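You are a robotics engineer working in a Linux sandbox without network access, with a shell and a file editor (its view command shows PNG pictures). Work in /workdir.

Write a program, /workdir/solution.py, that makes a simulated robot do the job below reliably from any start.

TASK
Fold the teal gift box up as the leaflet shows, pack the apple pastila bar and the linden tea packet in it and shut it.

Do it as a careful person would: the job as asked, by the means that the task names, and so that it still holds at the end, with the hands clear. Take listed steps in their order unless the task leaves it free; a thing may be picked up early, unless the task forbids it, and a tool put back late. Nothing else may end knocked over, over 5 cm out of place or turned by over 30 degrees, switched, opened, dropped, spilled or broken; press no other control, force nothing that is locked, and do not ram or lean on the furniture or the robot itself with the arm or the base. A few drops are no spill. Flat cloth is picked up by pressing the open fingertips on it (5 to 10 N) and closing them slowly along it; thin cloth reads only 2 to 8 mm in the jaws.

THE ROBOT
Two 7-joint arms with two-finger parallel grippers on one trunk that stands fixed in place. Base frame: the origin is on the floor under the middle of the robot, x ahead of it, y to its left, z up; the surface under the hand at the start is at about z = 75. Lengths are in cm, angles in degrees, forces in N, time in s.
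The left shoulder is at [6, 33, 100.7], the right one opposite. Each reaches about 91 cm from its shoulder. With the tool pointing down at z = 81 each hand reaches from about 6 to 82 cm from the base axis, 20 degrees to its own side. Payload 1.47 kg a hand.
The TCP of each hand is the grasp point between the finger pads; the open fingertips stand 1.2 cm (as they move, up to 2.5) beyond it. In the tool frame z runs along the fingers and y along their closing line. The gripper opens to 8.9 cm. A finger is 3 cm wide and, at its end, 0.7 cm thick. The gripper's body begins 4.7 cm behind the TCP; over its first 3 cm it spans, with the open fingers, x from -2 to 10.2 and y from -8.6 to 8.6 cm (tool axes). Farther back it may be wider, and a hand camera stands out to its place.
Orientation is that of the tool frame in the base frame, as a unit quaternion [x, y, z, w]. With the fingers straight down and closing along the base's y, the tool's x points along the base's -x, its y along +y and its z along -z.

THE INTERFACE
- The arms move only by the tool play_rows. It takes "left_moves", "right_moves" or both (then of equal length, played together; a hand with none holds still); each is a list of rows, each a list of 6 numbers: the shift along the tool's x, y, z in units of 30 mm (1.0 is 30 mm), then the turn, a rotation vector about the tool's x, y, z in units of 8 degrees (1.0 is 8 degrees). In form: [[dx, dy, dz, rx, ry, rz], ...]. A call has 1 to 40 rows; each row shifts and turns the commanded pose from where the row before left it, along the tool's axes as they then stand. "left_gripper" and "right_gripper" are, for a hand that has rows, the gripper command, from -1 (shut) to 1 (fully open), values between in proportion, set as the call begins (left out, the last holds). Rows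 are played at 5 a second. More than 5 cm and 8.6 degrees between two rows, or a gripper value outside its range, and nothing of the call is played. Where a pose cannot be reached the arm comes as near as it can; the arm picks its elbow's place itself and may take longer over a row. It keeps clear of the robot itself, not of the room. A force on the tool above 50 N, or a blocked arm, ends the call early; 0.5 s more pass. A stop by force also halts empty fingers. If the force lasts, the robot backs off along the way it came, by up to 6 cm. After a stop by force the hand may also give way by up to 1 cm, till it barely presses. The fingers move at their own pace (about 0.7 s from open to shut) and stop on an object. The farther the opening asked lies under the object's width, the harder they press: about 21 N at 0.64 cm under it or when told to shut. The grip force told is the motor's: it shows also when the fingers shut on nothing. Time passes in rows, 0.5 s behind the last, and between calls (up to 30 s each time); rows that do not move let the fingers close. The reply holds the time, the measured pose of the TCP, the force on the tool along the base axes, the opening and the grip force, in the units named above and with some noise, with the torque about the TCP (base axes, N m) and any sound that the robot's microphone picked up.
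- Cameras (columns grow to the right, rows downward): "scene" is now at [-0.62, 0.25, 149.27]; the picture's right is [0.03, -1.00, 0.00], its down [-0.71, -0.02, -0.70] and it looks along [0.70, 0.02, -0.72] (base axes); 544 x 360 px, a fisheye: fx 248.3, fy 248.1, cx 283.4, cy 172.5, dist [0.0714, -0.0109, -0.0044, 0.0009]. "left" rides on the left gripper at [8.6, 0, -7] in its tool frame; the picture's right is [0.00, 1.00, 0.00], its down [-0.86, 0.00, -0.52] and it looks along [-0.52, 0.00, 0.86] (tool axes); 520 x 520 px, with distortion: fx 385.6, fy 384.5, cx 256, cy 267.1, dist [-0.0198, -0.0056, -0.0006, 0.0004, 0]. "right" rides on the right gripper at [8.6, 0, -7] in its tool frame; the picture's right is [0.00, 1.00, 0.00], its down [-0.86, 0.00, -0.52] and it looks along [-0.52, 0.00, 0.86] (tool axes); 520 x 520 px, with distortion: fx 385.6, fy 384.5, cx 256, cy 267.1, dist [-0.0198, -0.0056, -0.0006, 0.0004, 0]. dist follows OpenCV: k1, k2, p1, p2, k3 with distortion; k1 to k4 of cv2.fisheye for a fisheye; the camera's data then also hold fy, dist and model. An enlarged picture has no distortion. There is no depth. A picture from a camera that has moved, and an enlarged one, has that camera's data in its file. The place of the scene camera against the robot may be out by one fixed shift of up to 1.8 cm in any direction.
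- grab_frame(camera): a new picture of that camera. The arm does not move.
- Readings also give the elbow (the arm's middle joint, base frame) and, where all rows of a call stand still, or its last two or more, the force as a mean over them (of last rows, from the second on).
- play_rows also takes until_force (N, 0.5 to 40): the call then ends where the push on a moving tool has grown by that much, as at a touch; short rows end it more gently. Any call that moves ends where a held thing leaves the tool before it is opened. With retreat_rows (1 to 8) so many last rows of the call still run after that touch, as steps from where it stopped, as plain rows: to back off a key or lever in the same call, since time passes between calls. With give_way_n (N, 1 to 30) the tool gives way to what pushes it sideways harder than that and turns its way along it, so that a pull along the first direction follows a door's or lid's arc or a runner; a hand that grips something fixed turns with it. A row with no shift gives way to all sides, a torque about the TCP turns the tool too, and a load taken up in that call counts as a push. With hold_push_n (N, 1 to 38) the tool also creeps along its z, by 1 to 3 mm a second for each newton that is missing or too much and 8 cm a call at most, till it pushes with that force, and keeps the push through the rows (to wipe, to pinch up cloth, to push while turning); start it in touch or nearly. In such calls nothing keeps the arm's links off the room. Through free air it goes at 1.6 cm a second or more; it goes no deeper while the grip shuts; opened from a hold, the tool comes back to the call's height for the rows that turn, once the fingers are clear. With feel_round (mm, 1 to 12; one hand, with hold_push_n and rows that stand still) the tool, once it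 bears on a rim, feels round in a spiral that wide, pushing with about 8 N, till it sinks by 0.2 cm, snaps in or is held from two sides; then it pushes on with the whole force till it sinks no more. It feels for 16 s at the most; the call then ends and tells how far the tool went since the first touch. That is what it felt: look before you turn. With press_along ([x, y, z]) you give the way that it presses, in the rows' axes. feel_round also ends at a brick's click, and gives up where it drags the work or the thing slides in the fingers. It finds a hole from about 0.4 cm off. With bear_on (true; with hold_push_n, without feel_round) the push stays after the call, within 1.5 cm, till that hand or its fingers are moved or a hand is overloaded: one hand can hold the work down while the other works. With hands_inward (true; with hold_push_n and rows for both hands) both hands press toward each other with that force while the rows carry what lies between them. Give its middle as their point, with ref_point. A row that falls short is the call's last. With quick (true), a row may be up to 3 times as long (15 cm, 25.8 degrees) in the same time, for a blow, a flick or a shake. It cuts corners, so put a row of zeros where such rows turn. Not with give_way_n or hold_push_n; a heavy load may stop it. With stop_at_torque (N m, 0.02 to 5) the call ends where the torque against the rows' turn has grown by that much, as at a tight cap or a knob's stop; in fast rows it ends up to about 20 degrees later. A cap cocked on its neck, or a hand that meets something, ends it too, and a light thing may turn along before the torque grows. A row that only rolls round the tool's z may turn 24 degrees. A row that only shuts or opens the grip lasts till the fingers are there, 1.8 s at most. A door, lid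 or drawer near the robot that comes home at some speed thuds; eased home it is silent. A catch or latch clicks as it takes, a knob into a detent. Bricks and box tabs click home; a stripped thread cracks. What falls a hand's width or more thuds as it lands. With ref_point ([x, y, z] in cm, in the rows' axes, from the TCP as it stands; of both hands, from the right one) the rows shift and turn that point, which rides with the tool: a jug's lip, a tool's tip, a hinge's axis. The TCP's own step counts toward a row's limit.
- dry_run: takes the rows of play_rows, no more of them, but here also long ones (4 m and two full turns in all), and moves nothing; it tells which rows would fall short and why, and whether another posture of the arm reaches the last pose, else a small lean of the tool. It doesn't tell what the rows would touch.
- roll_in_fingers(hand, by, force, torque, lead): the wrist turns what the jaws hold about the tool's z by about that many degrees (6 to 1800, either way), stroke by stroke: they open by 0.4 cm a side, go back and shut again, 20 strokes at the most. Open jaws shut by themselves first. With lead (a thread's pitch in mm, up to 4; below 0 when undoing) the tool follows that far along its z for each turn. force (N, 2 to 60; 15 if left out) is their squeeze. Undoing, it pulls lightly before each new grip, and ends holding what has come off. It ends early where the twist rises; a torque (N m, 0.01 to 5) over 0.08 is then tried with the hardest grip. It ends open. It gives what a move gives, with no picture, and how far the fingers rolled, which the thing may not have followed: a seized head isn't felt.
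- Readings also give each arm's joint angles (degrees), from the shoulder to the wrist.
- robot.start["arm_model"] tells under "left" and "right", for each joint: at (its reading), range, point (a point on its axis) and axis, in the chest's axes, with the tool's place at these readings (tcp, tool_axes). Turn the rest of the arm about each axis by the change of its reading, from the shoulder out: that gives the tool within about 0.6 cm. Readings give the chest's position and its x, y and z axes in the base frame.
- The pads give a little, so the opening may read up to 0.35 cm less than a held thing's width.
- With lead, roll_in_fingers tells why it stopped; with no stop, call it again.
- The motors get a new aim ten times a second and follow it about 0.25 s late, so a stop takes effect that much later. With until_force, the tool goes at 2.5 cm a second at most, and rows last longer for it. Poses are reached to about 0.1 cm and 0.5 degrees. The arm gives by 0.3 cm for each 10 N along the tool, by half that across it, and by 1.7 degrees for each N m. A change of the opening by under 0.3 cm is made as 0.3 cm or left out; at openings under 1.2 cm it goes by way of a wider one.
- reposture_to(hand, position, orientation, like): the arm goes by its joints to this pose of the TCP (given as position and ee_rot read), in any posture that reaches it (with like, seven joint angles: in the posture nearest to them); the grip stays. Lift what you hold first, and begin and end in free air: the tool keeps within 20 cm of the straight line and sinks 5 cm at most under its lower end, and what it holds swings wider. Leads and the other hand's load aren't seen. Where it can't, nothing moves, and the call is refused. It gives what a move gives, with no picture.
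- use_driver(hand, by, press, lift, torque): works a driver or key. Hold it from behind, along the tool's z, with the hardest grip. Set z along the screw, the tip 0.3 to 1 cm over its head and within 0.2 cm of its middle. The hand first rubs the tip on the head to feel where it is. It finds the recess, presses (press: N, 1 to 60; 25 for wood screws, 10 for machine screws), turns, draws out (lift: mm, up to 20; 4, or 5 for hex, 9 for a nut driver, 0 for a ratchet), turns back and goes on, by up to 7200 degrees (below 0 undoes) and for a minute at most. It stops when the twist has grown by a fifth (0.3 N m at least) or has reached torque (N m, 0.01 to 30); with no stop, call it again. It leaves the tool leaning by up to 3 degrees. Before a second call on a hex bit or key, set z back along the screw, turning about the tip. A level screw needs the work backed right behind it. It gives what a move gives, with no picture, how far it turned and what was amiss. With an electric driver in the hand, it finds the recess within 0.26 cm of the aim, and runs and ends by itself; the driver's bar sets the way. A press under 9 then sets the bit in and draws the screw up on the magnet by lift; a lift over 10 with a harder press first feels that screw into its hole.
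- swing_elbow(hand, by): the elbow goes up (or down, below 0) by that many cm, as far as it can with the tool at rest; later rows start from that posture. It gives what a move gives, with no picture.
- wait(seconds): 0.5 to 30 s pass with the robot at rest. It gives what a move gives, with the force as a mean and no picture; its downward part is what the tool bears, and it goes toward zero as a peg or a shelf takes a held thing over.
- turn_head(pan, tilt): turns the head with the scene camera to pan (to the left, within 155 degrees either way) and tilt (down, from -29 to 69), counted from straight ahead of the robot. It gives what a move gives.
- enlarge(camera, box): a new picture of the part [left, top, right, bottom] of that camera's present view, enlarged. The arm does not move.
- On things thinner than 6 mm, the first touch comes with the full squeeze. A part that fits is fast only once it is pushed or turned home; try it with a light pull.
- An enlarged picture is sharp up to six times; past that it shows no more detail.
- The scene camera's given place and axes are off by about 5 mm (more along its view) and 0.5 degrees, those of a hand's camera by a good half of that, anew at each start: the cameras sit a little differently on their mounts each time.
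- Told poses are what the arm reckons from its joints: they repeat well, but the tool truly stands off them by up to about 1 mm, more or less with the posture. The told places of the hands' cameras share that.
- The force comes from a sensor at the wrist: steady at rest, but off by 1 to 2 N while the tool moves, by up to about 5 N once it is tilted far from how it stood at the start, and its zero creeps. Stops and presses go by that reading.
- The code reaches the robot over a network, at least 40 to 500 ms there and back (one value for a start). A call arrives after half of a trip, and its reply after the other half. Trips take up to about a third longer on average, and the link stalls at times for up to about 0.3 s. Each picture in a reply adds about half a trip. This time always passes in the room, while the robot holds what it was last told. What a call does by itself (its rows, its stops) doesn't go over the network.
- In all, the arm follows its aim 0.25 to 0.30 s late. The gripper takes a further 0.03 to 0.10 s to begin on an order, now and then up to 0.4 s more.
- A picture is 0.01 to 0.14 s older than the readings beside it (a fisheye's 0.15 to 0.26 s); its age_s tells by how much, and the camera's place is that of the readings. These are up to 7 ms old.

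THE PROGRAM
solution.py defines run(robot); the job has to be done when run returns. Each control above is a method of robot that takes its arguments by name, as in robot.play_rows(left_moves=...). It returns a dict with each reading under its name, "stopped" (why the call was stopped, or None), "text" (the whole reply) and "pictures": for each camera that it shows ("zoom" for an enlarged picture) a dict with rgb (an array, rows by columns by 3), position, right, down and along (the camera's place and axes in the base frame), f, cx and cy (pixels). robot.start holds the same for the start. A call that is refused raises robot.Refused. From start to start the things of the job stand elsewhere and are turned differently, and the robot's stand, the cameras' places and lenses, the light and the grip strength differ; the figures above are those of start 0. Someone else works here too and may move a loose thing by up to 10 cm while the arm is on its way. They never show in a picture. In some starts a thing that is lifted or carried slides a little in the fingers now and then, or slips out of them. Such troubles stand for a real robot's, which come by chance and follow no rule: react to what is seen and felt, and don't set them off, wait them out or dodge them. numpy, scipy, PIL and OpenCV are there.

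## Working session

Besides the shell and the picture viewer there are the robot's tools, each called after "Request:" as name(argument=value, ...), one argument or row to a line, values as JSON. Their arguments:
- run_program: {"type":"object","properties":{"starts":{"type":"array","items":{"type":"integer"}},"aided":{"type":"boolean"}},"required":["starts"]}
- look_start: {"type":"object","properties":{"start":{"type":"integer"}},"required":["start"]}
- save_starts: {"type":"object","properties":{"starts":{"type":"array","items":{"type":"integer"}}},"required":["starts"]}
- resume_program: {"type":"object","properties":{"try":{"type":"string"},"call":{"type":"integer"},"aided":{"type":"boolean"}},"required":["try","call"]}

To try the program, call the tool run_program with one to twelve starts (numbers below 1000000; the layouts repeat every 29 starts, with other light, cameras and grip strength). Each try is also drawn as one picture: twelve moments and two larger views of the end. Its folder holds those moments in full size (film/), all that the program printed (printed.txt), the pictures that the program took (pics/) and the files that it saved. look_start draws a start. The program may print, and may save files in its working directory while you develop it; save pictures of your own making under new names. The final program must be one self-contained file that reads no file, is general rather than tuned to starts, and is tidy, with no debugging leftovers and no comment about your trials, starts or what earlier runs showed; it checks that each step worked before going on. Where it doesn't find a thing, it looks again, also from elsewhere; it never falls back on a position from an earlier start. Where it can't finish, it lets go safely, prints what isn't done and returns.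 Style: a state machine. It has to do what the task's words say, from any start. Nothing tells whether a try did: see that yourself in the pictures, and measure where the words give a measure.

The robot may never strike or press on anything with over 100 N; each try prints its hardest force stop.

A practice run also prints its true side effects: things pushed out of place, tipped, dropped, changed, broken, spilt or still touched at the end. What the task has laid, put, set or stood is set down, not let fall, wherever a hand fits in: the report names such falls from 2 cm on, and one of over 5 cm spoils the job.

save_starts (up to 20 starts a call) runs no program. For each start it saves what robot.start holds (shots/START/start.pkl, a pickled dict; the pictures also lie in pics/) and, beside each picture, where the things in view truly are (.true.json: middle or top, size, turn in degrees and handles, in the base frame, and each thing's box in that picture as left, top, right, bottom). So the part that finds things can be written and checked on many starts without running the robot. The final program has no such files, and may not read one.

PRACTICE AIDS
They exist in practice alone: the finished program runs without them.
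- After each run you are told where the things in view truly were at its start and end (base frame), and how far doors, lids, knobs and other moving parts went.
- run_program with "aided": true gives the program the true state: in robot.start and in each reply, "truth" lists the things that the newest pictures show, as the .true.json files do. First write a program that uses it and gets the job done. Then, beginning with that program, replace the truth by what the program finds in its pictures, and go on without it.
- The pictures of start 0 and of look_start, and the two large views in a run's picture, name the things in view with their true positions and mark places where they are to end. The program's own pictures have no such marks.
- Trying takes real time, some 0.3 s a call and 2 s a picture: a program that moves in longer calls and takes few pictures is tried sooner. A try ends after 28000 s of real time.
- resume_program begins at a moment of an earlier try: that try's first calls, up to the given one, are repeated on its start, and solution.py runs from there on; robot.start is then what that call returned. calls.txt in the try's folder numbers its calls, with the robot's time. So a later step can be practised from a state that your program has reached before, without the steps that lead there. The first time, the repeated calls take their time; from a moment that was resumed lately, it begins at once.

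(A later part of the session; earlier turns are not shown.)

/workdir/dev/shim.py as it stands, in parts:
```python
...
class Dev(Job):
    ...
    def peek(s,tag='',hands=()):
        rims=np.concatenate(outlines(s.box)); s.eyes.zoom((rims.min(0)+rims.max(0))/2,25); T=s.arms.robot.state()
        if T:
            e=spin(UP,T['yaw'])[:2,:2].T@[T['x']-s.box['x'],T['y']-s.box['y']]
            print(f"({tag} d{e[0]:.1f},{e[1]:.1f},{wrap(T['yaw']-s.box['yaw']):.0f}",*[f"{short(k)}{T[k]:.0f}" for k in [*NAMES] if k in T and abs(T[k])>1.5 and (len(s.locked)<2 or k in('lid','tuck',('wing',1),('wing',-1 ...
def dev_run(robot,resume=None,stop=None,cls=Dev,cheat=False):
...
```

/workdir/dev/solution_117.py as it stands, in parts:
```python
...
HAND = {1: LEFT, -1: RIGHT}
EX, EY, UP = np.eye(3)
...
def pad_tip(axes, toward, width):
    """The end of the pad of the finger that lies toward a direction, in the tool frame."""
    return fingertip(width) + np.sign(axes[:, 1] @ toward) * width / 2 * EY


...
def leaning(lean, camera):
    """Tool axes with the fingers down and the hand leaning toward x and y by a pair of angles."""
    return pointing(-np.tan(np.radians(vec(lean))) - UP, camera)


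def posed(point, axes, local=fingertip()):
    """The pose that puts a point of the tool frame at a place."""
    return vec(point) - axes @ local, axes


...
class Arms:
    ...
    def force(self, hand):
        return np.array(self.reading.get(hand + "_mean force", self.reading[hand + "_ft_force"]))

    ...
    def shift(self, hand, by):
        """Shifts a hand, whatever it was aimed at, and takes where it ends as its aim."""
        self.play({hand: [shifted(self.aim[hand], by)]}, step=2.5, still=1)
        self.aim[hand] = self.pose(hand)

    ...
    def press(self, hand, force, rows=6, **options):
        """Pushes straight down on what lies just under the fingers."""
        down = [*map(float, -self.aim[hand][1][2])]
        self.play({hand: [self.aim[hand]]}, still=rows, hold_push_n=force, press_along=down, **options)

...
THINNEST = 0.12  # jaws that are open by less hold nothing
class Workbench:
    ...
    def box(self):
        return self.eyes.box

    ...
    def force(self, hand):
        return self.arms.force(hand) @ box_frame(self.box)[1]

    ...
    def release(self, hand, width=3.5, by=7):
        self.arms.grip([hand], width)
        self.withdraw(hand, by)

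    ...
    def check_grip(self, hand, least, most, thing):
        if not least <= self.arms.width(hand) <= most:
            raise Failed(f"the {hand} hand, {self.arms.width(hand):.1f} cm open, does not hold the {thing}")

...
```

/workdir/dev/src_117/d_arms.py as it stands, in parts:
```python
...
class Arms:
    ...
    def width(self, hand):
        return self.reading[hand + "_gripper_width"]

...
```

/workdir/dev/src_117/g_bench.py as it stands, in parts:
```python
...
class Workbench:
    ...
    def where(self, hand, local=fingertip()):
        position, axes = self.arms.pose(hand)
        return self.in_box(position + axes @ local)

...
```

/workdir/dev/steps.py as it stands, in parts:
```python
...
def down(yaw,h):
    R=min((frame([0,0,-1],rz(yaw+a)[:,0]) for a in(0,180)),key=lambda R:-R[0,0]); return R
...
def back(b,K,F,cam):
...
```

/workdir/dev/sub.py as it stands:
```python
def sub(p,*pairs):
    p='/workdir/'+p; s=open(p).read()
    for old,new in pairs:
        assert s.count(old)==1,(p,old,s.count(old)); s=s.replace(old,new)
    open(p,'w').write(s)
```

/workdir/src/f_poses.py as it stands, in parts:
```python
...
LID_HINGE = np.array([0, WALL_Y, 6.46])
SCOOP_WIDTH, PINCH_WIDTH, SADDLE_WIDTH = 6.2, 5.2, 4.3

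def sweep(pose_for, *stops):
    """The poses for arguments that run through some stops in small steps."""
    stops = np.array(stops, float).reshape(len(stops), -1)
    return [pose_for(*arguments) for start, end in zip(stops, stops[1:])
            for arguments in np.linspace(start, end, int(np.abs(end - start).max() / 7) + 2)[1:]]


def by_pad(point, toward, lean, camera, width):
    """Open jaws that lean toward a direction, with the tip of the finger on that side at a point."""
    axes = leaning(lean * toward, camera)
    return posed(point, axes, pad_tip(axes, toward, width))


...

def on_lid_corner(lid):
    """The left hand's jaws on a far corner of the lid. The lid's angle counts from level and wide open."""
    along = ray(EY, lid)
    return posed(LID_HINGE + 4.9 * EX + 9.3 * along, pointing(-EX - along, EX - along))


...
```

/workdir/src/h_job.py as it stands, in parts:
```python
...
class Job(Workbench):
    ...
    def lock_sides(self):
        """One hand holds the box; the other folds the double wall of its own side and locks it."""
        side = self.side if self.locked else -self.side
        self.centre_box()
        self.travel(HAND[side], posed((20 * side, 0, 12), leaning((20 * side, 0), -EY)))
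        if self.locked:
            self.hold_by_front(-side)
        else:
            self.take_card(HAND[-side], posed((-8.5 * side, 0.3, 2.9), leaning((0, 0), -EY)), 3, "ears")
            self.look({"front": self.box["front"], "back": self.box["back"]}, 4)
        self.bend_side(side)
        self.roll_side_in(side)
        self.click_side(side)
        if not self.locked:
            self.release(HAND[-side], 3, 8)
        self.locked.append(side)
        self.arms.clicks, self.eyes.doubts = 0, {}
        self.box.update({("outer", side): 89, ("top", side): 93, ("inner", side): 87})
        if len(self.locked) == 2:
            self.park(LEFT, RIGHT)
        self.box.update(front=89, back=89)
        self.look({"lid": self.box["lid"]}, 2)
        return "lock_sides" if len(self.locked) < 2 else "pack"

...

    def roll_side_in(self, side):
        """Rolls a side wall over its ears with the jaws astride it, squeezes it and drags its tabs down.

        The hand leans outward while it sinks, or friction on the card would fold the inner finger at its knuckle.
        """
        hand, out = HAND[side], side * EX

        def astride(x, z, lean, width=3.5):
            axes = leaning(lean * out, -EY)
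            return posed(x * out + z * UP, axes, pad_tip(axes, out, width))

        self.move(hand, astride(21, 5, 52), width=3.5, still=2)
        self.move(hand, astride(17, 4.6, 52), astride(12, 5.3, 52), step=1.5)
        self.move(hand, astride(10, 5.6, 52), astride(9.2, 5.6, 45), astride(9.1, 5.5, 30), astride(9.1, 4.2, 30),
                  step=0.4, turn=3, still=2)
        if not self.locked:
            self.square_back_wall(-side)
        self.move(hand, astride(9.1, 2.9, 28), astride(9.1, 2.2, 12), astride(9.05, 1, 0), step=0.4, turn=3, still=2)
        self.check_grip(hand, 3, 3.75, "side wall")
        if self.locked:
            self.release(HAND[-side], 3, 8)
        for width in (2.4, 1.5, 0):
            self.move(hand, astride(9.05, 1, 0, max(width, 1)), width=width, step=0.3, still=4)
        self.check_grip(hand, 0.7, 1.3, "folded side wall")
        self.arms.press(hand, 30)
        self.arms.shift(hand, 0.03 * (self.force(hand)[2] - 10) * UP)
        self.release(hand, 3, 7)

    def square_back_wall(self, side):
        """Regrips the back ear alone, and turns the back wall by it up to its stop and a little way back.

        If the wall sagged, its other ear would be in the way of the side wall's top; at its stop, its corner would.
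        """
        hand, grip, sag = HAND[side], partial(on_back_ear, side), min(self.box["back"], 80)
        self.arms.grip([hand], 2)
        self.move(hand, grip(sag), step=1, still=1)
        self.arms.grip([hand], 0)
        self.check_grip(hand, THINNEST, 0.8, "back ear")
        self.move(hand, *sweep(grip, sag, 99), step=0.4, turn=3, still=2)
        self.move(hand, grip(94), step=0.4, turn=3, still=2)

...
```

Request:
resume_program(
  try="runs/111_start34",
  call=196,
  aided=true,
)

```text
start 34: the program ran to its end; ended at 537 s after 44 calls; force stops 0; side effects: none; picture: runs/118_start34/film.png
truly, at the start (base frame, cm): teal gift box middle [49.0, -1.4, 75.1], turned -69.0 degrees; apple pastila bar middle [53.2, 32.0, 75.9], turned -88.0 degrees; teal gift box inside top [49.4, -1.3, 75.3], turned -69.0 degrees; linden tea packet middle [51.8, -35.9, 75.9], turned 99.0 degrees; teal gift box left wall top middle [43.3, 13.0, 75.1], turned to 0.0 degrees (shut 90.0, open 0.0); teal gift box left outer wall middle [44.6, 9.8, 75.1], turned to -0.0 degrees (shut 90.0, open 0.0); teal gift box left inner wall middle [42.1, 16.2, 75.1], turned to 0.0 degrees (shut 90.0, open 0.0); teal gift box left back ear middle [52.9, 11.8, 75.1], turned to 0.0 degrees (shut 90.0, open 0.0); teal gift box left front ear middle [37.2, 5.7, 75.1], turned to -0.0 degrees (shut 90.0, open 0.0); teal gift box left lid wing middle [61.1, 14.1, 75.1], turned to 0.0 degrees (shut 90.0, open 0.0); teal gift box back wall middle [57.0, 1.7, 75.1], turned to -0.0 degrees (shut 90.0, open 0.0); teal gift box front wall middle [41.1, -4.5, 75.1], turned to 0.0 degrees (shut 90.0, open 0.0); teal gift box lid middle [64.8, 4.8, 75.1], turned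 to -0.0 degrees (shut 90.0, open 0.0); teal gift box right front ear middle [45.1, -14.6, 75.1], turned to -0.0 degrees (shut 90.0, open 0.0); teal gift box right wall top middle [54.7, -15.8, 75.1], turned to 0.0 degrees (shut 90.0, open 0.0); teal gift box right inner wall middle [55.9, -19.0, 75.1], turned to 0.0 degrees (shut 90.0, open 0.0)
truly, at the end (base frame, cm): teal gift box middle [51.1, -0.2, 75.1], turned 88.0 degrees; apple pastila bar middle [63.0, 31.9, 75.9], turned -88.0 degrees; teal gift box inside top [50.7, -0.1, 75.3], turned 88.0 degrees; linden tea packet middle [61.0, -39.0, 75.9], turned 99.0 degrees; teal gift box left wall top middle [50.8, -8.7, 81.4], turned to 93.2 degrees (shut 90.0, open 0.0); teal gift box right lid wing middle [43.0, 10.1, 85.9], turned to 0.3 degrees (shut 90.0, open 0.0); teal gift box left inner wall middle [50.8, -8.3, 78.3], turned to 86.1 degrees (shut 90.0, open 0.0); teal gift box left outer wall middle [50.8, -9.0, 78.3], turned to 89.6 degrees (shut 90.0, open 0.0); teal gift box left back ear middle [47.7, -8.6, 78.2], turned to 89.5 degrees (shut 90.0, open 0.0); teal gift box left front ear middle [54.0, -8.8, 78.2], turned to 89.5 degrees (shut 90.0, open 0.0); teal gift box left lid wing middle [42.4, -9.9, 85.9], turned to 0.1 degrees (shut 90.0, open 0.0); teal gift box right back ear middle [48.3, 8.6, 78.2], turned to 86.5 degrees (shut 90.0, open 0.0); teal gift box right front ear middle [54.5, 8.2, 78.2], turned to 91.0 degrees (shut 90.0, open 0.0); teal gift box lid middle [42.7, 0.1, 85.9], turned to -30.0 degrees (shut 90.0, open 0.0); teal gift box back wall middle [45.6, 0.0, 78.3], turned to 87.9 degrees (shut 90.0, open 0.0); teal gift box front wall middle [56.6, -0.3, 78.3], turned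 to 88.1 degrees (shut 90.0, open 0.0)
truly, parts that move: teal gift box left wall top turns from 90 (shut) to 0 (open) degrees: 0 at the start, 0 to 98.7 on the way, 93.2 at the end; teal gift box left outer wall turns from 90 (shut) to 0 (open) degrees: -0 at the start, -0 to 90.4 on the way, 89.6 at the end; teal gift box left inner wall turns from 90 (shut) to 0 (open) degrees: 0 at the start, 0 to 109 on the way, 86.1 at the end; teal gift box left back ear turns from 90 (shut) to 0 (open) degrees: 0 at the start, 0 to 98.4 on the way, 89.5 at the end; teal gift box left front ear turns from 90 (shut) to 0 (open) degrees: -0 at the start, -0 to 90.1 on the way, 89.5 at the end; teal gift box left lid wing turns from 90 (shut) to 0 (open) degrees: 0 at the start, 0 to 0.1 on the way, 0.1 at the end; teal gift box back wall turns from 90 (shut) to 0 (open) degrees: -0 at the start, -0 to 91.3 on the way, 87.9 at the end; teal gift box front wall turns from 90 (shut) to 0 (open) degrees: 0 at the start, 0 to 88.1 on the way, 88.1 at the end

#196 lock_sides F89 B72 L-28: 
( d-0.0,0.1,0 F88 B70 Rfe91 Rbe91 Lfe89 Lbe98 Lo89 Lt68 Li23  r[-0.  1.  6.] l[ 2. -0. -1.]) w 3.55 
( d-0.0,0.1,0 F88 B70 Rfe91 Rbe86 Lfe89 Lbe98 Lo89 Lt68 Li24  r[-1.  0.  5.] l[ 1.  0. -1.]) w 1.99 
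( d-0.3,-0.1,-2 B91 Rfe91 Rbe88 Lfe89 Lbe90 Lo89 Lt77 Li19  r[-1.  0.  3.] l[3. 3. 5.]) w 0.29 
( d-0.3,-0.1,-2 B87 Rfe91 Rbe88 Lfe89 Lbe90 Lo89 Lt77 Li19  r[-1.  1.  3.] l[ 2. -1.  3.]) w 0.29 
( d-0.3,-0.2,-2 F88 B87 Rfe91 Rbe88 Lfe90 Lbe90 Lo90 Lt99 Li54  r[1. 0. 1.] l[ 2. -1.  3.]) w 3.53 w0.96 [227 heard click, click] 
(before click d-0.3,-0.2,-1 B88 Rfe91 Rbe89 Lfe90 Lbe90 Lo90 Lt81 Li99  r[ 0. -0. -0.] l[0. 0. 3.]) (after d-0.2,-0.2,-1 B88 Rfe91 Rbe89 Lfe90 Lbe90 Lo90 Lt93 Li86 ) (end d-0.2,0.2,0 F88 B88 lid-30 Rfe91 Rbe86 Lfe90 Lbe90 Lo90 Lt93 Li86 ) real 301s
```

```bash
cd /workdir; cat > solution.py <<'E'
import sys; sys.path.insert(0,'/workdir/dev')
from shim import *
class D(Dev):
    watch=False; n=0
    def break_off(s,state,t):
        if D.n>=2: print(t); raise Stop
        return super().break_off(state,t)
    def move(s,hand,*way,**o):
        r=super().move(hand,*way,**o)
        if D.n and not s.locked and (o.get('turn')==3 or s.watch): print(); s.peek('',[RIGHT,LEFT]); print('w',s.arms.width(hand),end=' ')
        return r
    def square_back_wall(s,side):
        D.n+=1
        if D.n==1: return
        s.watch=True; super().square_back_wall(side); s.watch=False
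    def click_side(s,side): print(); s.peek('before click',[RIGHT,LEFT]); super().click_side(side); s.peek('after')
def run(robot): dev_run(robot,resume='111_start34/job_196*',cls=D,stop='pack')
E
```

```text
(no output)
```

Request:
resume_program(
  try="runs/111_start34",
  call=196,
  aided=true,
)

```text
start 34: the program ran to its end; ended at 625 s after 82 calls; force stops 0; side effects: gift right back ear is still touched; picture: runs/119_start34/film.png
truly, at the start (base frame, cm): teal gift box middle [49.0, -1.4, 75.1], turned -69.0 degrees; apple pastila bar middle [53.2, 32.0, 75.9], turned -88.0 degrees; teal gift box inside top [49.4, -1.3, 75.3], turned -69.0 degrees; linden tea packet middle [51.8, -35.9, 75.9], turned 99.0 degrees; teal gift box left wall top middle [43.3, 13.0, 75.1], turned to 0.0 degrees (shut 90.0, open 0.0); teal gift box left outer wall middle [44.6, 9.8, 75.1], turned to -0.0 degrees (shut 90.0, open 0.0); teal gift box left inner wall middle [42.1, 16.2, 75.1], turned to 0.0 degrees (shut 90.0, open 0.0); teal gift box left back ear middle [52.9, 11.8, 75.1], turned to 0.0 degrees (shut 90.0, open 0.0); teal gift box left front ear middle [37.2, 5.7, 75.1], turned to -0.0 degrees (shut 90.0, open 0.0); teal gift box left lid wing middle [61.1, 14.1, 75.1], turned to 0.0 degrees (shut 90.0, open 0.0); teal gift box back wall middle [57.0, 1.7, 75.1], turned to -0.0 degrees (shut 90.0, open 0.0); teal gift box front wall middle [41.1, -4.5, 75.1], turned to 0.0 degrees (shut 90.0, open 0.0); teal gift box lid middle [64.8, 4.8, 75.1], turned to -0.0 degrees (shut 90.0, open 0.0); teal gift box right front ear middle [45.1, -14.6, 75.1], turned to -0.0 degrees (shut 90.0, open 0.0); teal gift box right wall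 top middle [54.7, -15.8, 75.1], turned to 0.0 degrees (shut 90.0, open 0.0); teal gift box right inner wall middle [55.9, -19.0, 75.1], turned to 0.0 degrees (shut 90.0, open 0.0)
truly, at the end (base frame, cm): teal gift box middle [51.1, 0.7, 75.2], turned 92.0 degrees; apple pastila bar middle [63.0, 31.9, 75.9], turned -88.0 degrees; teal gift box inside top [50.7, 0.7, 75.3], turned 92.0 degrees; linden tea packet middle [61.0, -39.0, 75.9], turned 99.0 degrees; teal gift box right back ear middle [47.7, 9.1, 78.2], turned to 90.0 degrees (shut 90.0, open 0.0); teal gift box left inner wall middle [51.4, -9.2, 82.0], turned to 71.2 degrees (shut 90.0, open 0.0); teal gift box right front ear middle [54.0, 9.3, 78.3], turned to 90.5 degrees (shut 90.0, open 0.0); teal gift box right outer wall middle [50.7, 12.7, 75.2], turned to 0.6 degrees (shut 90.0, open 0.0); teal gift box left wall top middle [51.4, -12.0, 80.4], turned to 33.4 degrees (shut 90.0, open 0.0); teal gift box left front ear middle [54.5, -7.8, 78.3], turned to 87.3 degrees (shut 90.0, open 0.0); teal gift box right lid wing middle [42.4, 10.5, 85.9], turned to 0.3 degrees (shut 90.0, open 0.0); teal gift box left outer wall middle [51.4, -10.1, 77.6], turned to 51.7 degrees (shut 90.0, open 0.0); teal gift box right wall top middle [50.6, 16.2, 75.2], turned to 0.4 degrees (shut 90.0, open 0.0); teal gift box left back ear middle [48.2, -7.8, 78.2], turned to 90.5 degrees (shut 90.0, open 0.0); teal gift box back wall middle [45.6, 0.6, 78.3], turned to 88.2 degrees (shut 90.0, open 0.0); teal gift box left lid wing middle [43.0, -9.5, 85.9], turned to 0.1 degrees (shut 90.0, open 0.0)
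truly, parts that move: teal gift box left wall top turns from 90 (shut) to 0 (open) degrees: 0 at the start, 0 to 68.1 on the way, 33.4 at the end; teal gift box left outer wall turns from 90 (shut) to 0 (open) degrees: -0 at the start, -0 to 90.4 on the way, 51.7 at the end; teal gift box left inner wall turns from 90 (shut) to 0 (open) degrees: 0 at the start, 0 to 120.9 on the way, 71.2 at the end; teal gift box left back ear turns from 90 (shut) to 0 (open) degrees: 0 at the start, 0 to 107.2 on the way, 90.5 at the end; teal gift box left front ear turns from 90 (shut) to 0 (open) degrees: -0 at the start, -0 to 105.8 on the way, 87.3 at the end; teal gift box left lid wing turns from 90 (shut) to 0 (open) degrees: 0 at the start, 0 to 0.1 on the way, 0.1 at the end; teal gift box back wall turns from 90 (shut) to 0 (open) degrees: -0 at the start, -0 to 91.8 on the way, 88.2 at the end; teal gift box front wall turns from 90 (shut) to 0 (open) degrees: 0 at the start, 0 to 88.1 on the way, 87.7 at the end

#196 lock_sides F89 B72 L-28: 
( d-0.1,0.1,0 F88 B70 Rfe90 Rbe90 Lfe89 Lbe89 Lo89 Lt42 Li106  r[-0.  1. 11.] l[ 1. -0. -1.]) w 3.72 w3.0 Trouble in rolling the side walls over into their slots: the right hand, 3.0 cm open, does not hold the folded side wall.
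[222 left hand out of: row 1] 
#226 recover F89 B69 L-29: 
#231 lock_sides F90 B70 L-28: <234 a0.88 Lt58/34 Li47/68> <237 a0.85 Lt58/34 Li47/68> 
( d0.0,0.4,-1 F88 B71 Rfe90 Rbe90 Lfe89 Lbe88 Lo85 Lt39 Li79  r[-2.  1.  2.] l[ 2.  0. -1.]) w 3.48 
( d0.1,0.4,-0 F88 B71 Rfe90 Rbe86 Lfe89 Lbe87 Lo84 Lt39 Li80  r[-1.  1.  2.] l[ 1. -0. -1.]) w 1.99 
( d-0.1,0.0,-2 B92 Rfe90 Rbe89 Lfe89 Lbe89 Lo85 Lt39 Li81  r[-3. -0.  1.] l[4. 4. 8.]) w 0.31 
( d-0.1,0.0,-2 B88 Rfe90 Rbe89 Lfe89 Lbe89 Lo87 Lt38 Li80  r[-2.  0.  1.] l[ 3. -0.  4.]) w 0.29 
( d-0.1,0.0,-2 F88 B88 Rfe90 Rbe89 Lfe89 Lbe89 Lo89 Lt50 Li104  r[-1. -1. -0.] l[ 2. -0.  4.]) w 3.53 w0.96 
(before click d-0.3,0.1,-2 B90 Rfe90 Rbe88 Lfe89 Lbe89 Lo82 Lt36 Li82 t2 r[-1. -1. -0.] l[ 0. -1.  3.]) the side wall's tabs did not click in
real 613s
```

```bash
cd /workdir; python3 - <<'E'
import sys; sys.path.insert(0,'dev')
from sub import sub
sub('src/h_job.py',
('''            self.square_back_wall(-side)
''','''            self.square_back_wall(-side)
        if self.box["top", side] + self.box["inner", side] > 70:  # rolled before: the inner crease alone would give
            self.move(hand, astride(9.2, 4.2, 52), step=0.4, turn=3, still=2)
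            self.feel(hand, -UP, 30, 0.3, "the top of the side wall")
            self.move(hand, astride(9.1, 4.2, 30), step=0.4, turn=3)
'''))
E
cat > solution.py <<'E'
import sys; sys.path.insert(0,'/workdir/dev')
from shim import *
class D(Dev):
    watch=False; n=0
    def break_off(s,state,t):
        if D.n>=2: print(t); raise Stop
        return super().break_off(state,t)
    def move(s,hand,*way,**o):
        r=super().move(hand,*way,**o)
        if D.n>1 and not s.locked and (o.get('turn')==3 or s.watch): print(); s.peek(f'z{s.where(hand)[2]:.2f}',[RIGHT,LEFT]); print('w',s.arms.width(hand),end=' ')
        return r
    def square_back_wall(s,side):
        D.n+=1
        if D.n>1: super().square_back_wall(side)
    def feel(s,*a): s.watch=True; super().feel(*a); s.watch=False
    def click_side(s,side): print(); s.peek('before click',[RIGHT,LEFT]); super().click_side(side); s.peek('after')
    def lock_sides(s):
        r=super().lock_sides(); s.peek('end'); raise Stop
def run(robot): dev_run(robot,resume='111_start34/job_196*',cls=D,stop='pack')
E
```

```text
(no output)
```

Request:
resume_program(
  try="runs/111_start34",
  call=196,
  aided=true,
)

```text
start 34: the program ran to its end; ended at 650 s after 100 calls; force stops 0; side effects: gift right back ear is still touched; picture: runs/120_start34/film.png
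truly, at the start (base frame, cm): teal gift box middle [49.0, -1.4, 75.1], turned -69.0 degrees; apple pastila bar middle [53.2, 32.0, 75.9], turned -88.0 degrees; teal gift box inside top [49.4, -1.3, 75.3], turned -69.0 degrees; linden tea packet middle [51.8, -35.9, 75.9], turned 99.0 degrees; teal gift box left wall top middle [43.3, 13.0, 75.1], turned to 0.0 degrees (shut 90.0, open 0.0); teal gift box left outer wall middle [44.6, 9.8, 75.1], turned to -0.0 degrees (shut 90.0, open 0.0); teal gift box left inner wall middle [42.1, 16.2, 75.1], turned to 0.0 degrees (shut 90.0, open 0.0); teal gift box left back ear middle [52.9, 11.8, 75.1], turned to 0.0 degrees (shut 90.0, open 0.0); teal gift box left front ear middle [37.2, 5.7, 75.1], turned to -0.0 degrees (shut 90.0, open 0.0); teal gift box left lid wing middle [61.1, 14.1, 75.1], turned to 0.0 degrees (shut 90.0, open 0.0); teal gift box back wall middle [57.0, 1.7, 75.1], turned to -0.0 degrees (shut 90.0, open 0.0); teal gift box front wall middle [41.1, -4.5, 75.1], turned to 0.0 degrees (shut 90.0, open 0.0); teal gift box lid middle [64.8, 4.8, 75.1], turned to -0.0 degrees (shut 90.0, open 0.0); teal gift box right front ear middle [45.1, -14.6, 75.1], turned to -0.0 degrees (shut 90.0, open 0.0); teal gift box right wall top middle [54.7, -15.8, 75.1], turned to 0.0 degrees (shut 90.0, open 0.0); teal gift box right inner wall middle [55.9, -19.0, 75.1], turned to 0.0 degrees (shut 90.0, open 0.0)
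truly, at the end (base frame, cm): teal gift box middle [50.9, 0.6, 75.2], turned 90.0 degrees; apple pastila bar middle [63.0, 31.9, 75.9], turned -88.0 degrees; teal gift box inside top [50.5, 0.6, 75.3], turned 90.0 degrees; linden tea packet middle [61.0, -39.0, 75.9], turned 99.0 degrees; teal gift box right back ear middle [47.8, 9.2, 78.2], turned to 89.0 degrees (shut 90.0, open 0.0); teal gift box left inner wall middle [50.9, -9.3, 82.0], turned to 71.4 degrees (shut 90.0, open 0.0); teal gift box right front ear middle [54.0, 9.1, 78.2], turned to 90.7 degrees (shut 90.0, open 0.0); teal gift box right outer wall middle [50.8, 12.6, 75.2], turned to 0.6 degrees (shut 90.0, open 0.0); teal gift box left front ear middle [54.0, -8.0, 78.2], turned to 87.3 degrees (shut 90.0, open 0.0); teal gift box left wall top middle [50.9, -12.1, 80.5], turned to 33.2 degrees (shut 90.0, open 0.0); teal gift box right lid wing middle [42.5, 10.6, 85.9], turned to 0.3 degrees (shut 90.0, open 0.0); teal gift box left outer wall middle [50.9, -10.2, 77.6], turned to 51.7 degrees (shut 90.0, open 0.0); teal gift box right wall top middle [50.8, 16.1, 75.2], turned to 0.2 degrees (shut 90.0, open 0.0); teal gift box back wall middle [45.4, 0.6, 78.3], turned to 88.4 degrees (shut 90.0, open 0.0); teal gift box left back ear middle [47.8, -7.8, 78.2], turned to 90.5 degrees (shut 90.0, open 0.0); teal gift box front wall middle [56.4, 0.6, 78.3], turned to 88.2 degrees (shut 90.0, open 0.0)
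truly, parts that move: teal gift box left wall top turns from 90 (shut) to 0 (open) degrees: 0 at the start, 0 to 68 on the way, 33.2 at the end; teal gift box left outer wall turns from 90 (shut) to 0 (open) degrees: -0 at the start, -0 to 90.4 on the way, 51.7 at the end; teal gift box left inner wall turns from 90 (shut) to 0 (open) degrees: 0 at the start, 0 to 121 on the way, 71.4 at the end; teal gift box left back ear turns from 90 (shut) to 0 (open) degrees: 0 at the start, 0 to 106.3 on the way, 90.5 at the end; teal gift box left front ear turns from 90 (shut) to 0 (open) degrees: -0 at the start, -0 to 104.7 on the way, 87.3 at the end; teal gift box left lid wing turns from 90 (shut) to 0 (open) degrees: 0 at the start, 0 to 0.1 on the way, 0.1 at the end; teal gift box back wall turns from 90 (shut) to 0 (open) degrees: -0 at the start, -0 to 91.9 on the way, 88.4 at the end; teal gift box front wall turns from 90 (shut) to 0 (open) degrees: 0 at the start, 0 to 88.3 on the way, 88.2 at the end

#196 lock_sides F89 B72 L-28: w3.0 Trouble in rolling the side walls over into their slots: the right hand, 3.0 cm open, does not hold the folded side wall.
[221 left hand out of: row 1] 
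#225 recover F89 B69 L-29: <226 a0.89 Lt58/34> 
#230 lock_sides F90 B70 L-28: <233 a0.90 Lt58/34 Li46/68> <236 a0.86 Lt58/34 Li46/68> 
(z3.09 d-0.1,-0.1,-2 B92 Rfe91 Rbe89 Lfe89 Lbe89 Lo85 Lt39 Li80  r[-3. -0.  1.] l[4. 3. 7.]) w 0.31 
(z3.32 d-0.1,-0.0,-2 B88 Rfe91 Rbe89 Lfe89 Lbe89 Lo87 Lt38 Li78  r[-2.  0.  1.] l[ 3. -1.  5.]) w 0.29 
(z5.57 d-0.1,-0.0,-2 B88 Rfe91 Rbe89 Lfe89 Lbe89 Lo87 Lt34 Li68  r[-2.  1.  2.] l[ 3. -1.  4.]) w 3.53 
(z5.29 d-0.1,-0.1,-1 B88 Rfe91 Rbe89 Lfe89 Lbe89 Lo87 Lt36 Li71  r[-2.  1.  3.] l[ 3. -0.  4.]) w 3.53 
(z5.03 d-0.1,-0.1,-1 B88 Rfe91 Rbe89 Lfe89 Lbe89 Lo86 Lt39 Li76  r[-2.  2.  4.] l[ 3. -1.  4.]) w 3.55 
(z4.72 d-0.1,-0.1,-1 B88 Rfe91 Rbe89 Lfe89 Lbe89 Lo86 Lt43 Li82  r[-2.  2.  4.] l[ 3. -1.  4.]) w 3.55 
(z4.42 d-0.1,-0.1,-1 B88 Rfe91 Rbe89 Lfe89 Lbe89 Lo84 Lt45 Li85  r[-2.  2.  4.] l[ 3. -1.  4.]) w 3.55 
(z4.21 d-0.1,-0.1,-1 B88 Rfe91 Rbe89 Lfe89 Lbe89 Lo85 Lt45 Li88  r[-3.  2.  5.] l[ 3. -1.  4.]) w 3.6 
(z4.09 d-0.1,-0.1,-1 B88 Rfe91 Rbe89 Lfe89 Lbe89 Lo85 Lt47 Li88  r[-3.  3.  9.] l[ 3. -1.  4.]) w 3.67 
(z3.99 d-0.1,-0.1,-1 B88 Rfe91 Rbe89 Lfe89 Lbe89 Lo85 Lt48 Li87  r[-3.  3. 13.] l[ 3. -1.  4.]) w 3.77 
(z3.75 d-0.1,-0.1,-1 B88 Rfe91 Rbe89 Lfe89 Lbe89 Lo85 Lt53 Li82  r[-4.  8. 26.] l[ 2. -1.  4.]) w 4.01 
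(z4.97 d-0.2,-0.1,-1 B88 Rfe91 Rbe89 Ro2 Lfe89 Lbe89 Lo81 Lt16 Li108 t2 r[-4. -0. -1.] l[4. 0. 5.]) w 3.96 [274 stop: left tool] 
(z1.06 d-0.1,-0.1,-1 F88 B88 Rfe91 Rbe89 Lfe89 Lbe89 Lo88 Lt51 Li103  r[-0. -0.  0.] l[ 1. -0. -1.]) w 3.53 w0.91 
(before click d-0.2,0.1,-2 B88 Rfe91 Rbe88 Lfe88 Lbe89 Lo80 Lt35 Li73  r[-1. -0. -0.] l[ 1. -0. -0.]) the side wall's tabs did not click in
real 829s
```

```bash
cd /workdir && python3 - <<'E'
import sys; sys.path.insert(0,'dev')
from sub import sub
sub('src/h_job.py',
('''            self.move(hand, astride(9.2, 4.2, 52), step=0.4, turn=3, still=2)
            self.feel(hand, -UP, 30, 0.3, "the top of the side wall")
            self.move(hand, astride(9.1, 4.2, 30), step=0.4, turn=3)
''','''            self.move(hand, astride(9, 5.2, 57), astride(8.5, 3.2, 57), step=0.4, turn=3, still=2)
            self.feel(hand, -UP, 42, 0.3, "the top of the side wall")
            self.move(hand, astride(8.7, 4.4, 57), astride(9, 5.2, 50), astride(9.1, 4.2, 30), step=0.4, turn=3)
'''))
E
```

```text
(no output)
```

Request:
resume_program(
  try="runs/111_start34",
  call=196,
  aided=true,
)

```text
start 34: the program ran to its end; ended at 637 s after 93 calls; force stops 0; side effects: none; picture: runs/121_start34/film.png
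truly, at the start (base frame, cm): teal gift box middle [49.0, -1.4, 75.1], turned -69.0 degrees; apple pastila bar middle [53.2, 32.0, 75.9], turned -88.0 degrees; teal gift box inside top [49.4, -1.3, 75.3], turned -69.0 degrees; linden tea packet middle [51.8, -35.9, 75.9], turned 99.0 degrees; teal gift box left wall top middle [43.3, 13.0, 75.1], turned to 0.0 degrees (shut 90.0, open 0.0); teal gift box left outer wall middle [44.6, 9.8, 75.1], turned to -0.0 degrees (shut 90.0, open 0.0); teal gift box left inner wall middle [42.1, 16.2, 75.1], turned to 0.0 degrees (shut 90.0, open 0.0); teal gift box left back ear middle [52.9, 11.8, 75.1], turned to 0.0 degrees (shut 90.0, open 0.0); teal gift box left front ear middle [37.2, 5.7, 75.1], turned to -0.0 degrees (shut 90.0, open 0.0); teal gift box left lid wing middle [61.1, 14.1, 75.1], turned to 0.0 degrees (shut 90.0, open 0.0); teal gift box back wall middle [57.0, 1.7, 75.1], turned to -0.0 degrees (shut 90.0, open 0.0); teal gift box front wall middle [41.1, -4.5, 75.1], turned to 0.0 degrees (shut 90.0, open 0.0); teal gift box lid middle [64.8, 4.8, 75.1], turned to -0.0 degrees (shut 90.0, open 0.0); teal gift box right front ear middle [45.1, -14.6, 75.1], turned to -0.0 degrees (shut 90.0, open 0.0); teal gift box right wall top middle [54.7, -15.8, 75.1], turned to 0.0 degrees (shut 90.0, open 0.0); teal gift box right inner wall middle [55.9, -19.0, 75.1], turned to 0.0 degrees (shut 90.0, open 0.0)
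truly, at the end (base frame, cm): teal gift box middle [51.0, 0.8, 75.1], turned 92.0 degrees; apple pastila bar middle [63.0, 31.9, 75.9], turned -88.0 degrees; teal gift box inside top [50.6, 0.8, 75.3], turned 92.0 degrees; linden tea packet middle [61.0, -39.0, 75.9], turned 99.0 degrees; teal gift box left wall top middle [51.2, -7.7, 81.4], turned to 93.0 degrees (shut 90.0, open 0.0); teal gift box right lid wing middle [42.5, 10.6, 86.0], turned to 0.3 degrees (shut 90.0, open 0.0); teal gift box left inner wall middle [51.2, -7.3, 78.3], turned to 86.4 degrees (shut 90.0, open 0.0); teal gift box left outer wall middle [51.3, -8.0, 78.3], turned to 89.6 degrees (shut 90.0, open 0.0); teal gift box left back ear middle [48.2, -7.8, 78.2], turned to 89.5 degrees (shut 90.0, open 0.0); teal gift box left front ear middle [54.4, -7.6, 78.2], turned to 89.5 degrees (shut 90.0, open 0.0); teal gift box left lid wing middle [43.0, -9.4, 85.9], turned to 0.1 degrees (shut 90.0, open 0.0); teal gift box right back ear middle [47.7, 9.4, 78.2], turned to 86.5 degrees (shut 90.0, open 0.0); teal gift box lid middle [42.7, 0.6, 85.9], turned to -29.9 degrees (shut 90.0, open 0.0); teal gift box right front ear middle [53.9, 9.4, 78.2], turned to 88.6 degrees (shut 90.0, open 0.0); teal gift box back wall middle [45.5, 0.7, 78.3], turned to 88.6 degrees (shut 90.0, open 0.0); teal gift box front wall middle [56.5, 1.0, 78.3], turned to 88.0 degrees (shut 90.0, open 0.0)
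truly, parts that move: teal gift box left wall top turns from 90 (shut) to 0 (open) degrees: 0 at the start, 0 to 98.2 on the way, 93 at the end; teal gift box left outer wall turns from 90 (shut) to 0 (open) degrees: -0 at the start, -0 to 90.4 on the way, 89.6 at the end; teal gift box left inner wall turns from 90 (shut) to 0 (open) degrees: 0 at the start, 0 to 114.1 on the way, 86.4 at the end; teal gift box left back ear turns from 90 (shut) to 0 (open) degrees: 0 at the start, 0 to 99 on the way, 89.5 at the end; teal gift box left front ear turns from 90 (shut) to 0 (open) degrees: -0 at the start, -0 to 90.1 on the way, 89.5 at the end; teal gift box left lid wing turns from 90 (shut) to 0 (open) degrees: 0 at the start, 0 to 0.1 on the way, 0.1 at the end; teal gift box back wall turns from 90 (shut) to 0 (open) degrees: -0 at the start, -0 to 91.8 on the way, 88.6 at the end; teal gift box front wall turns from 90 (shut) to 0 (open) degrees: 0 at the start, 0 to 88.1 on the way, 88 at the end

#196 lock_sides F89 B72 L-28: w3.12 Trouble in rolling the side walls over into their slots: the right hand, 3.1 cm open, does not hold the folded side wall.
[221 left hand out of: row 1] 
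#225 recover F89 B69 L-29: <226 a0.90 Lt59/34> 
#230 lock_sides F90 B67 L-28: <233 a0.93 Lt59/34 Li46/68> <236 a0.90 Lt59/34 Li46/68> 
(z3.14 d0.0,-0.2,-1 B92 Rfe89 Rbe90 Lfe89 Lbe89 Lo85 Lt36 Li84 t1 r[-4.  0.  2.] l[4. 4. 7.]) w 0.31 
(z3.26 d-0.0,-0.2,-1 B88 Rfe89 Rbe89 Lfe89 Lbe89 Lo88 Lt36 Li82  r[-2.  1.  1.] l[ 2. -1.  4.]) w 0.29 
(z4.89 d0.1,-0.3,0 B88 Rfe89 Rbe90 Lfe90 Lbe90 Lo90 Lt40 Li83  r[-6.  2.  6.] l[3. 0. 4.]) w 3.6 
(z4.78 d0.1,-0.3,0 B88 Rfe89 Rbe90 Lfe90 Lbe90 Lo90 Lt45 Li80  r[-7.  3. 10.] l[3. 0. 4.]) w 3.77 
(z4.59 d0.1,-0.3,0 B88 Rfe89 Rbe90 Lfe90 Lbe90 Lo90 Lt53 Li80  r[-6.  4. 13.] l[ 3. -0.  3.]) w 3.91 
(z4.41 d0.1,-0.3,0 B88 Rfe89 Rbe90 Lfe90 Lbe90 Lo90 Lt66 Li80  r[-7.  5. 16.] l[ 3. -0.  3.]) w 4.03 
(z4.07 d0.1,-0.3,0 B88 Rfe89 Rbe90 Lfe89 Lbe89 Lo89 Lt97 Li65  r[-7.  5. 17.] l[ 3. -0.  3.]) w 4.2 
(z4.02 d0.1,-0.3,0 B88 Rfe89 Rbe90 Lfe89 Lbe89 Lo89 Lt98 Li64  r[-7.  7. 21.] l[ 3. -0.  3.]) w 4.25 
(z3.83 d0.1,-0.3,0 B88 Rfe89 Rbe90 Lfe89 Lbe89 Lo89 Lt98 Li63  r[-9. 13. 40.] l[ 3. -1.  3.]) w 4.49 [268 stop: left tool] 
(z5.12 d0.3,-0.4,1 B88 Rfe89 Rbe91 Lfe89 Lbe90 Lo83 Lt57 Li66  r[-2.  1.  1.] l[ 3.  0. -1.]) w 3.53 
(z0.97 d0.1,-0.3,0 F87 B88 Rfe89 Rbe90 Lfe89 Lbe89 Lo88 Lt71 Li86  r[ 0. -0. -0.] l[ 1. -0. -0.]) w 3.53 w0.91 
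(before click d0.2,-0.3,-0 B88 Rfe89 Rbe90 Lfe90 Lbe90 Lo90 Lt75 Li104  r[-0. -0.  0.] l[ 1. -0. -1.]) [283 heard click, click] (after d0.1,-0.2,-0 B89 Rfe89 Rbe90 Lfe90 Lbe90 Lo90 Lt93 Li86 ) (end d-0.2,0.2,1 F88 B89 lid-30 Rfe89 Rbe86 Lfe90 Lbe90 Lo90 Lt93 Li86 ) real 698s
```

```bash
cd /workdir; python3 - <<'E'
import sys; sys.path.insert(0,'dev')
from sub import sub
s=open('src/h_job.py').read()
a=s.index('    def roll_side_in('); b=s.index('    def click_side(')
s=s[:a]+'''    def roll_side_in(self, side):
        """Rolls a side wall over its ears with the jaws astride it, squeezes it and drags its tabs down.

        The hand leans outward while it sinks, or friction on the card would fold the inner finger at its knuckle.
        """
        hand, astride = HAND[side], partial(astride_side, side)
        self.move(hand, astride(21, 5, 52), width=ASTRIDE_WIDTH, still=2)
        self.move(hand, astride(17, 4.6, 52), astride(12, 5.3, 52), step=1.5)
        self.move(hand, astride(10, 5.6, 52), astride(9.2, 5.6, 45), astride(9.1, 5.5, 30), astride(9.1, 4.2, 30),
                  step=0.4, turn=3, still=2)
        if not self.locked:
            self.square_back_wall(-side)
        if self.box["top", side] + self.box["inner", side] > 70:
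            self.press_top_over(side)
        self.move(hand, astride(9.1, 2.9, 28), astride(9.1, 2.2, 12), astride(9.05, 1, 0), step=0.4, turn=3, still=2)
        self.check_grip(hand, 3, 3.75, "side wall")
        if self.locked:
            self.release(HAND[-side], 3, 8)
        for width in (2.4, 1.5, 0):
            self.move(hand, astride(9.05, 1, 0, max(width, 1)), width=width, step=0.3, still=4)
        self.check_grip(hand, 0.7, 1.3, "folded side wall")
        self.arms.press(hand, 30)
        self.arms.shift(hand, 0.03 * (self.force(hand)[2] - 10) * UP)
        self.release(hand, 3, 7)

    def square_back_wall(self, side):
        """Regrips the back ear alone, and turns the back wall by it up to its stop and a little way back.

        If the wall sagged, its other ear would be in the way of the side wall's top; at its stop, its corner would.
        """
        hand, grip, sag = HAND[side], partial(on_back_ear, side), min(self.box["back"], 76)
        self.arms.grip([hand], 2)
        self.move(hand, grip(sag), step=1, still=1)
        self.arms.grip([hand], 0)
        self.check_grip(hand, THINNEST, 0.8, "back ear")
        self.move(hand, *sweep(grip, sag, 99), step=0.4, turn=3, still=2)
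        self.move(hand, grip(94), step=0.4, turn=3, still=2)

    def press_top_over(self, side):
        """Bends the top of a side wall that has been rolled before, where the inner crease alone would give."""
        hand, astride = HAND[side], partial(astride_side, side)
        self.move(hand, astride(9, 5.2, 57), astride(8.5, 3.2, 57), step=0.4, turn=3, still=2)
        self.feel(hand, -UP, 34, 0.3, "the top of the side wall")
        self.move(hand, astride(8.7, 4.4, 57), astride(9, 5.2, 50), astride(9.1, 4.2, 30), step=0.4, turn=3)

'''+s[b:]
open('src/h_job.py','w').write(s)
sub('src/h_job.py',('''        """One hand holds the box; the other folds the double wall of its own side and locks it."""
''','''        """One hand holds the box; the other folds the double wall of its own side and locks it.

        For the first side the box is held by the opposite ears, since its back wall still sags.
        """
'''))
sub('src/f_poses.py',
('SCOOP_WIDTH, PINCH_WIDTH, SADDLE_WIDTH = 6.2, 5.2, 4.3','SCOOP_WIDTH, ASTRIDE_WIDTH, PINCH_WIDTH, SADDLE_WIDTH = 6.2, 3.5, 5.2, 4.3'),
('''def on_lid_corner(lid):''','''def astride_side(side, x, z, lean, width=ASTRIDE_WIDTH):
    """Open jaws astride a side wall, leaning outward, with the outer fingertip at x and z."""
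    return by_pad((side * x, 0, z), side * EX, lean, -EY, width)


def on_lid_corner(lid):'''))
E
cat src/?_*.py > solution.py && python3 dev/lint.py solution.py && python3 - <<'E'
import solution as S, numpy as np
for side in (1,-1):
    out=side*S.EX; axes=S.leaning(30*out,-S.EY); old=S.posed(9.1*out+4.2*S.UP,axes,S.pad_tip(axes,out,3.5)); new=S.astride_side(side,9.1,4.2,30)
    print(np.abs(old[0]-new[0]).max(),np.abs(old[1]-new[1]).max())
E
diff dev/solution_117.py solution.py
```

```text
undefined set() set()
unused {'_'}
long [] 1752
0.0 0.0
0.0 0.0
807c807
< SCOOP_WIDTH, PINCH_WIDTH, SADDLE_WIDTH = 6.2, 5.2, 4.3
---
> SCOOP_WIDTH, ASTRIDE_WIDTH, PINCH_WIDTH, SADDLE_WIDTH = 6.2, 3.5, 5.2, 4.3
849a850,859
> def on_back_ear(side, angle):
>     """Jaws on a back ear alone, as the back wall stands at an angle."""
>     return turned(posed((8.5 * side, 2.3, 3.2), leaning((0, 0), -EY)), BACK_HINGE, EX, angle - 90)
> 
> 
> def astride_side(side, x, z, lean, width=ASTRIDE_WIDTH):
>     """Open jaws astride a side wall, leaning outward, with the outer fingertip at x and z."""
>     return by_pad((side * x, 0, z), side * EX, lean, -EY, width)
> 
> 
1464c1474,1477
<         """One hand holds the box; the other folds the double wall of its own side and locks it."""
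---
>         """One hand holds the box; the other folds the double wall of its own side and locks it.
> 
>         For the first side the box is held by the opposite ears, since its back wall still sags.
>         """
1471c1484,1485
<             self.clamp_ears(-side)
---
>             self.take_card(HAND[-side], posed((-8.5 * side, 0.3, 2.9), leaning((0, 0), -EY)), 3, "ears")
>             self.look({"front": self.box["front"], "back": self.box["back"]}, 4)
1474a1489,1490
>         if not self.locked:
>             self.release(HAND[-side], 3, 8)
1484,1496d1499
<     def clamp_ears(self, side):
<         """The hand of one side holds the box by both ears of that side.
< 
<         It first draws the back wall up once, which then sags less and lets the side wall's top pass its ear.
<         """
<         hand, pose = HAND[side], posed((8.5 * side, 0.3, 2.9), leaning((0, 0), -EY))
<         self.take_card(hand, pose, 3, "ears")
<         self.square_walls(hand)
<         self.release(hand, 3, 8)
<         self.box.update(front=88, back=79)
<         self.take_card(hand, pose, 3, "ears")
<         self.look({"front": 88, "back": 79}, 4)
< 
1518,1524c1521,1522
<         hand, out = HAND[side], side * EX
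< 
<         def astride(x, z, lean, width=3.5):
<             axes = leaning(lean * out, -EY)
<             return posed(x * out + z * UP, axes, pad_tip(axes, out, width))
< 
<         self.move(hand, astride(21, 5, 52), width=3.5, still=2)
---
>         hand, astride = HAND[side], partial(astride_side, side)
>         self.move(hand, astride(21, 5, 52), width=ASTRIDE_WIDTH, still=2)
1529c1527,1529
<             self.square_walls(HAND[-side])
---
>             self.square_back_wall(-side)
>         if self.box["top", side] + self.box["inner", side] > 70:
>             self.press_top_over(side)
1532c1532,1533
<         self.release(HAND[-side], 3, 8)
---
>         if self.locked:
>             self.release(HAND[-side], 3, 8)
1540,1546c1541,1559
<     def square_walls(self, hand):
<         """Drags the clamped ears down, which draws the front and back walls upright."""
<         for _ in range(10):
<             self.arms.shift(hand, -min(0.7, 0.03 * (45 - self.force(hand)[2])) * UP)
<             if self.where(hand)[2] < 1.3 or self.force(hand)[2] > 36:
<                 break
<         self.arms.shift(hand, 0.05 * (self.force(hand)[2] - 8) * UP)
---
>     def square_back_wall(self, side):
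>         """Regrips the back ear alone, and turns the back wall by it up to its stop and a little way back.
> 
>         If the wall sagged, its other ear would be in the way of the side wall's top; at its stop, its corner would.
>         """
>         hand, grip, sag = HAND[side], partial(on_back_ear, side), min(self.box["back"], 76)
>         self.arms.grip([hand], 2)
>         self.move(hand, grip(sag), step=1, still=1)
>         self.arms.grip([hand], 0)
>         self.check_grip(hand, THINNEST, 0.8, "back ear")
>         self.move(hand, *sweep(grip, sag, 99), step=0.4, turn=3, still=2)
>         self.move(hand, grip(94), step=0.4, turn=3, still=2)
> 
>     def press_top_over(self, side):
>         """Bends the top of a side wall that has been rolled before, where the inner crease alone would give."""
>         hand, astride = HAND[side], partial(astride_side, side)
>         self.move(hand, astride(9, 5.2, 57), astride(8.5, 3.2, 57), step=0.4, turn=3, still=2)
>         self.feel(hand, -UP, 34, 0.3, "the top of the side wall")
>         self.move(hand, astride(8.7, 4.4, 57), astride(9, 5.2, 50), astride(9.1, 4.2, 30), step=0.4, turn=3)
```

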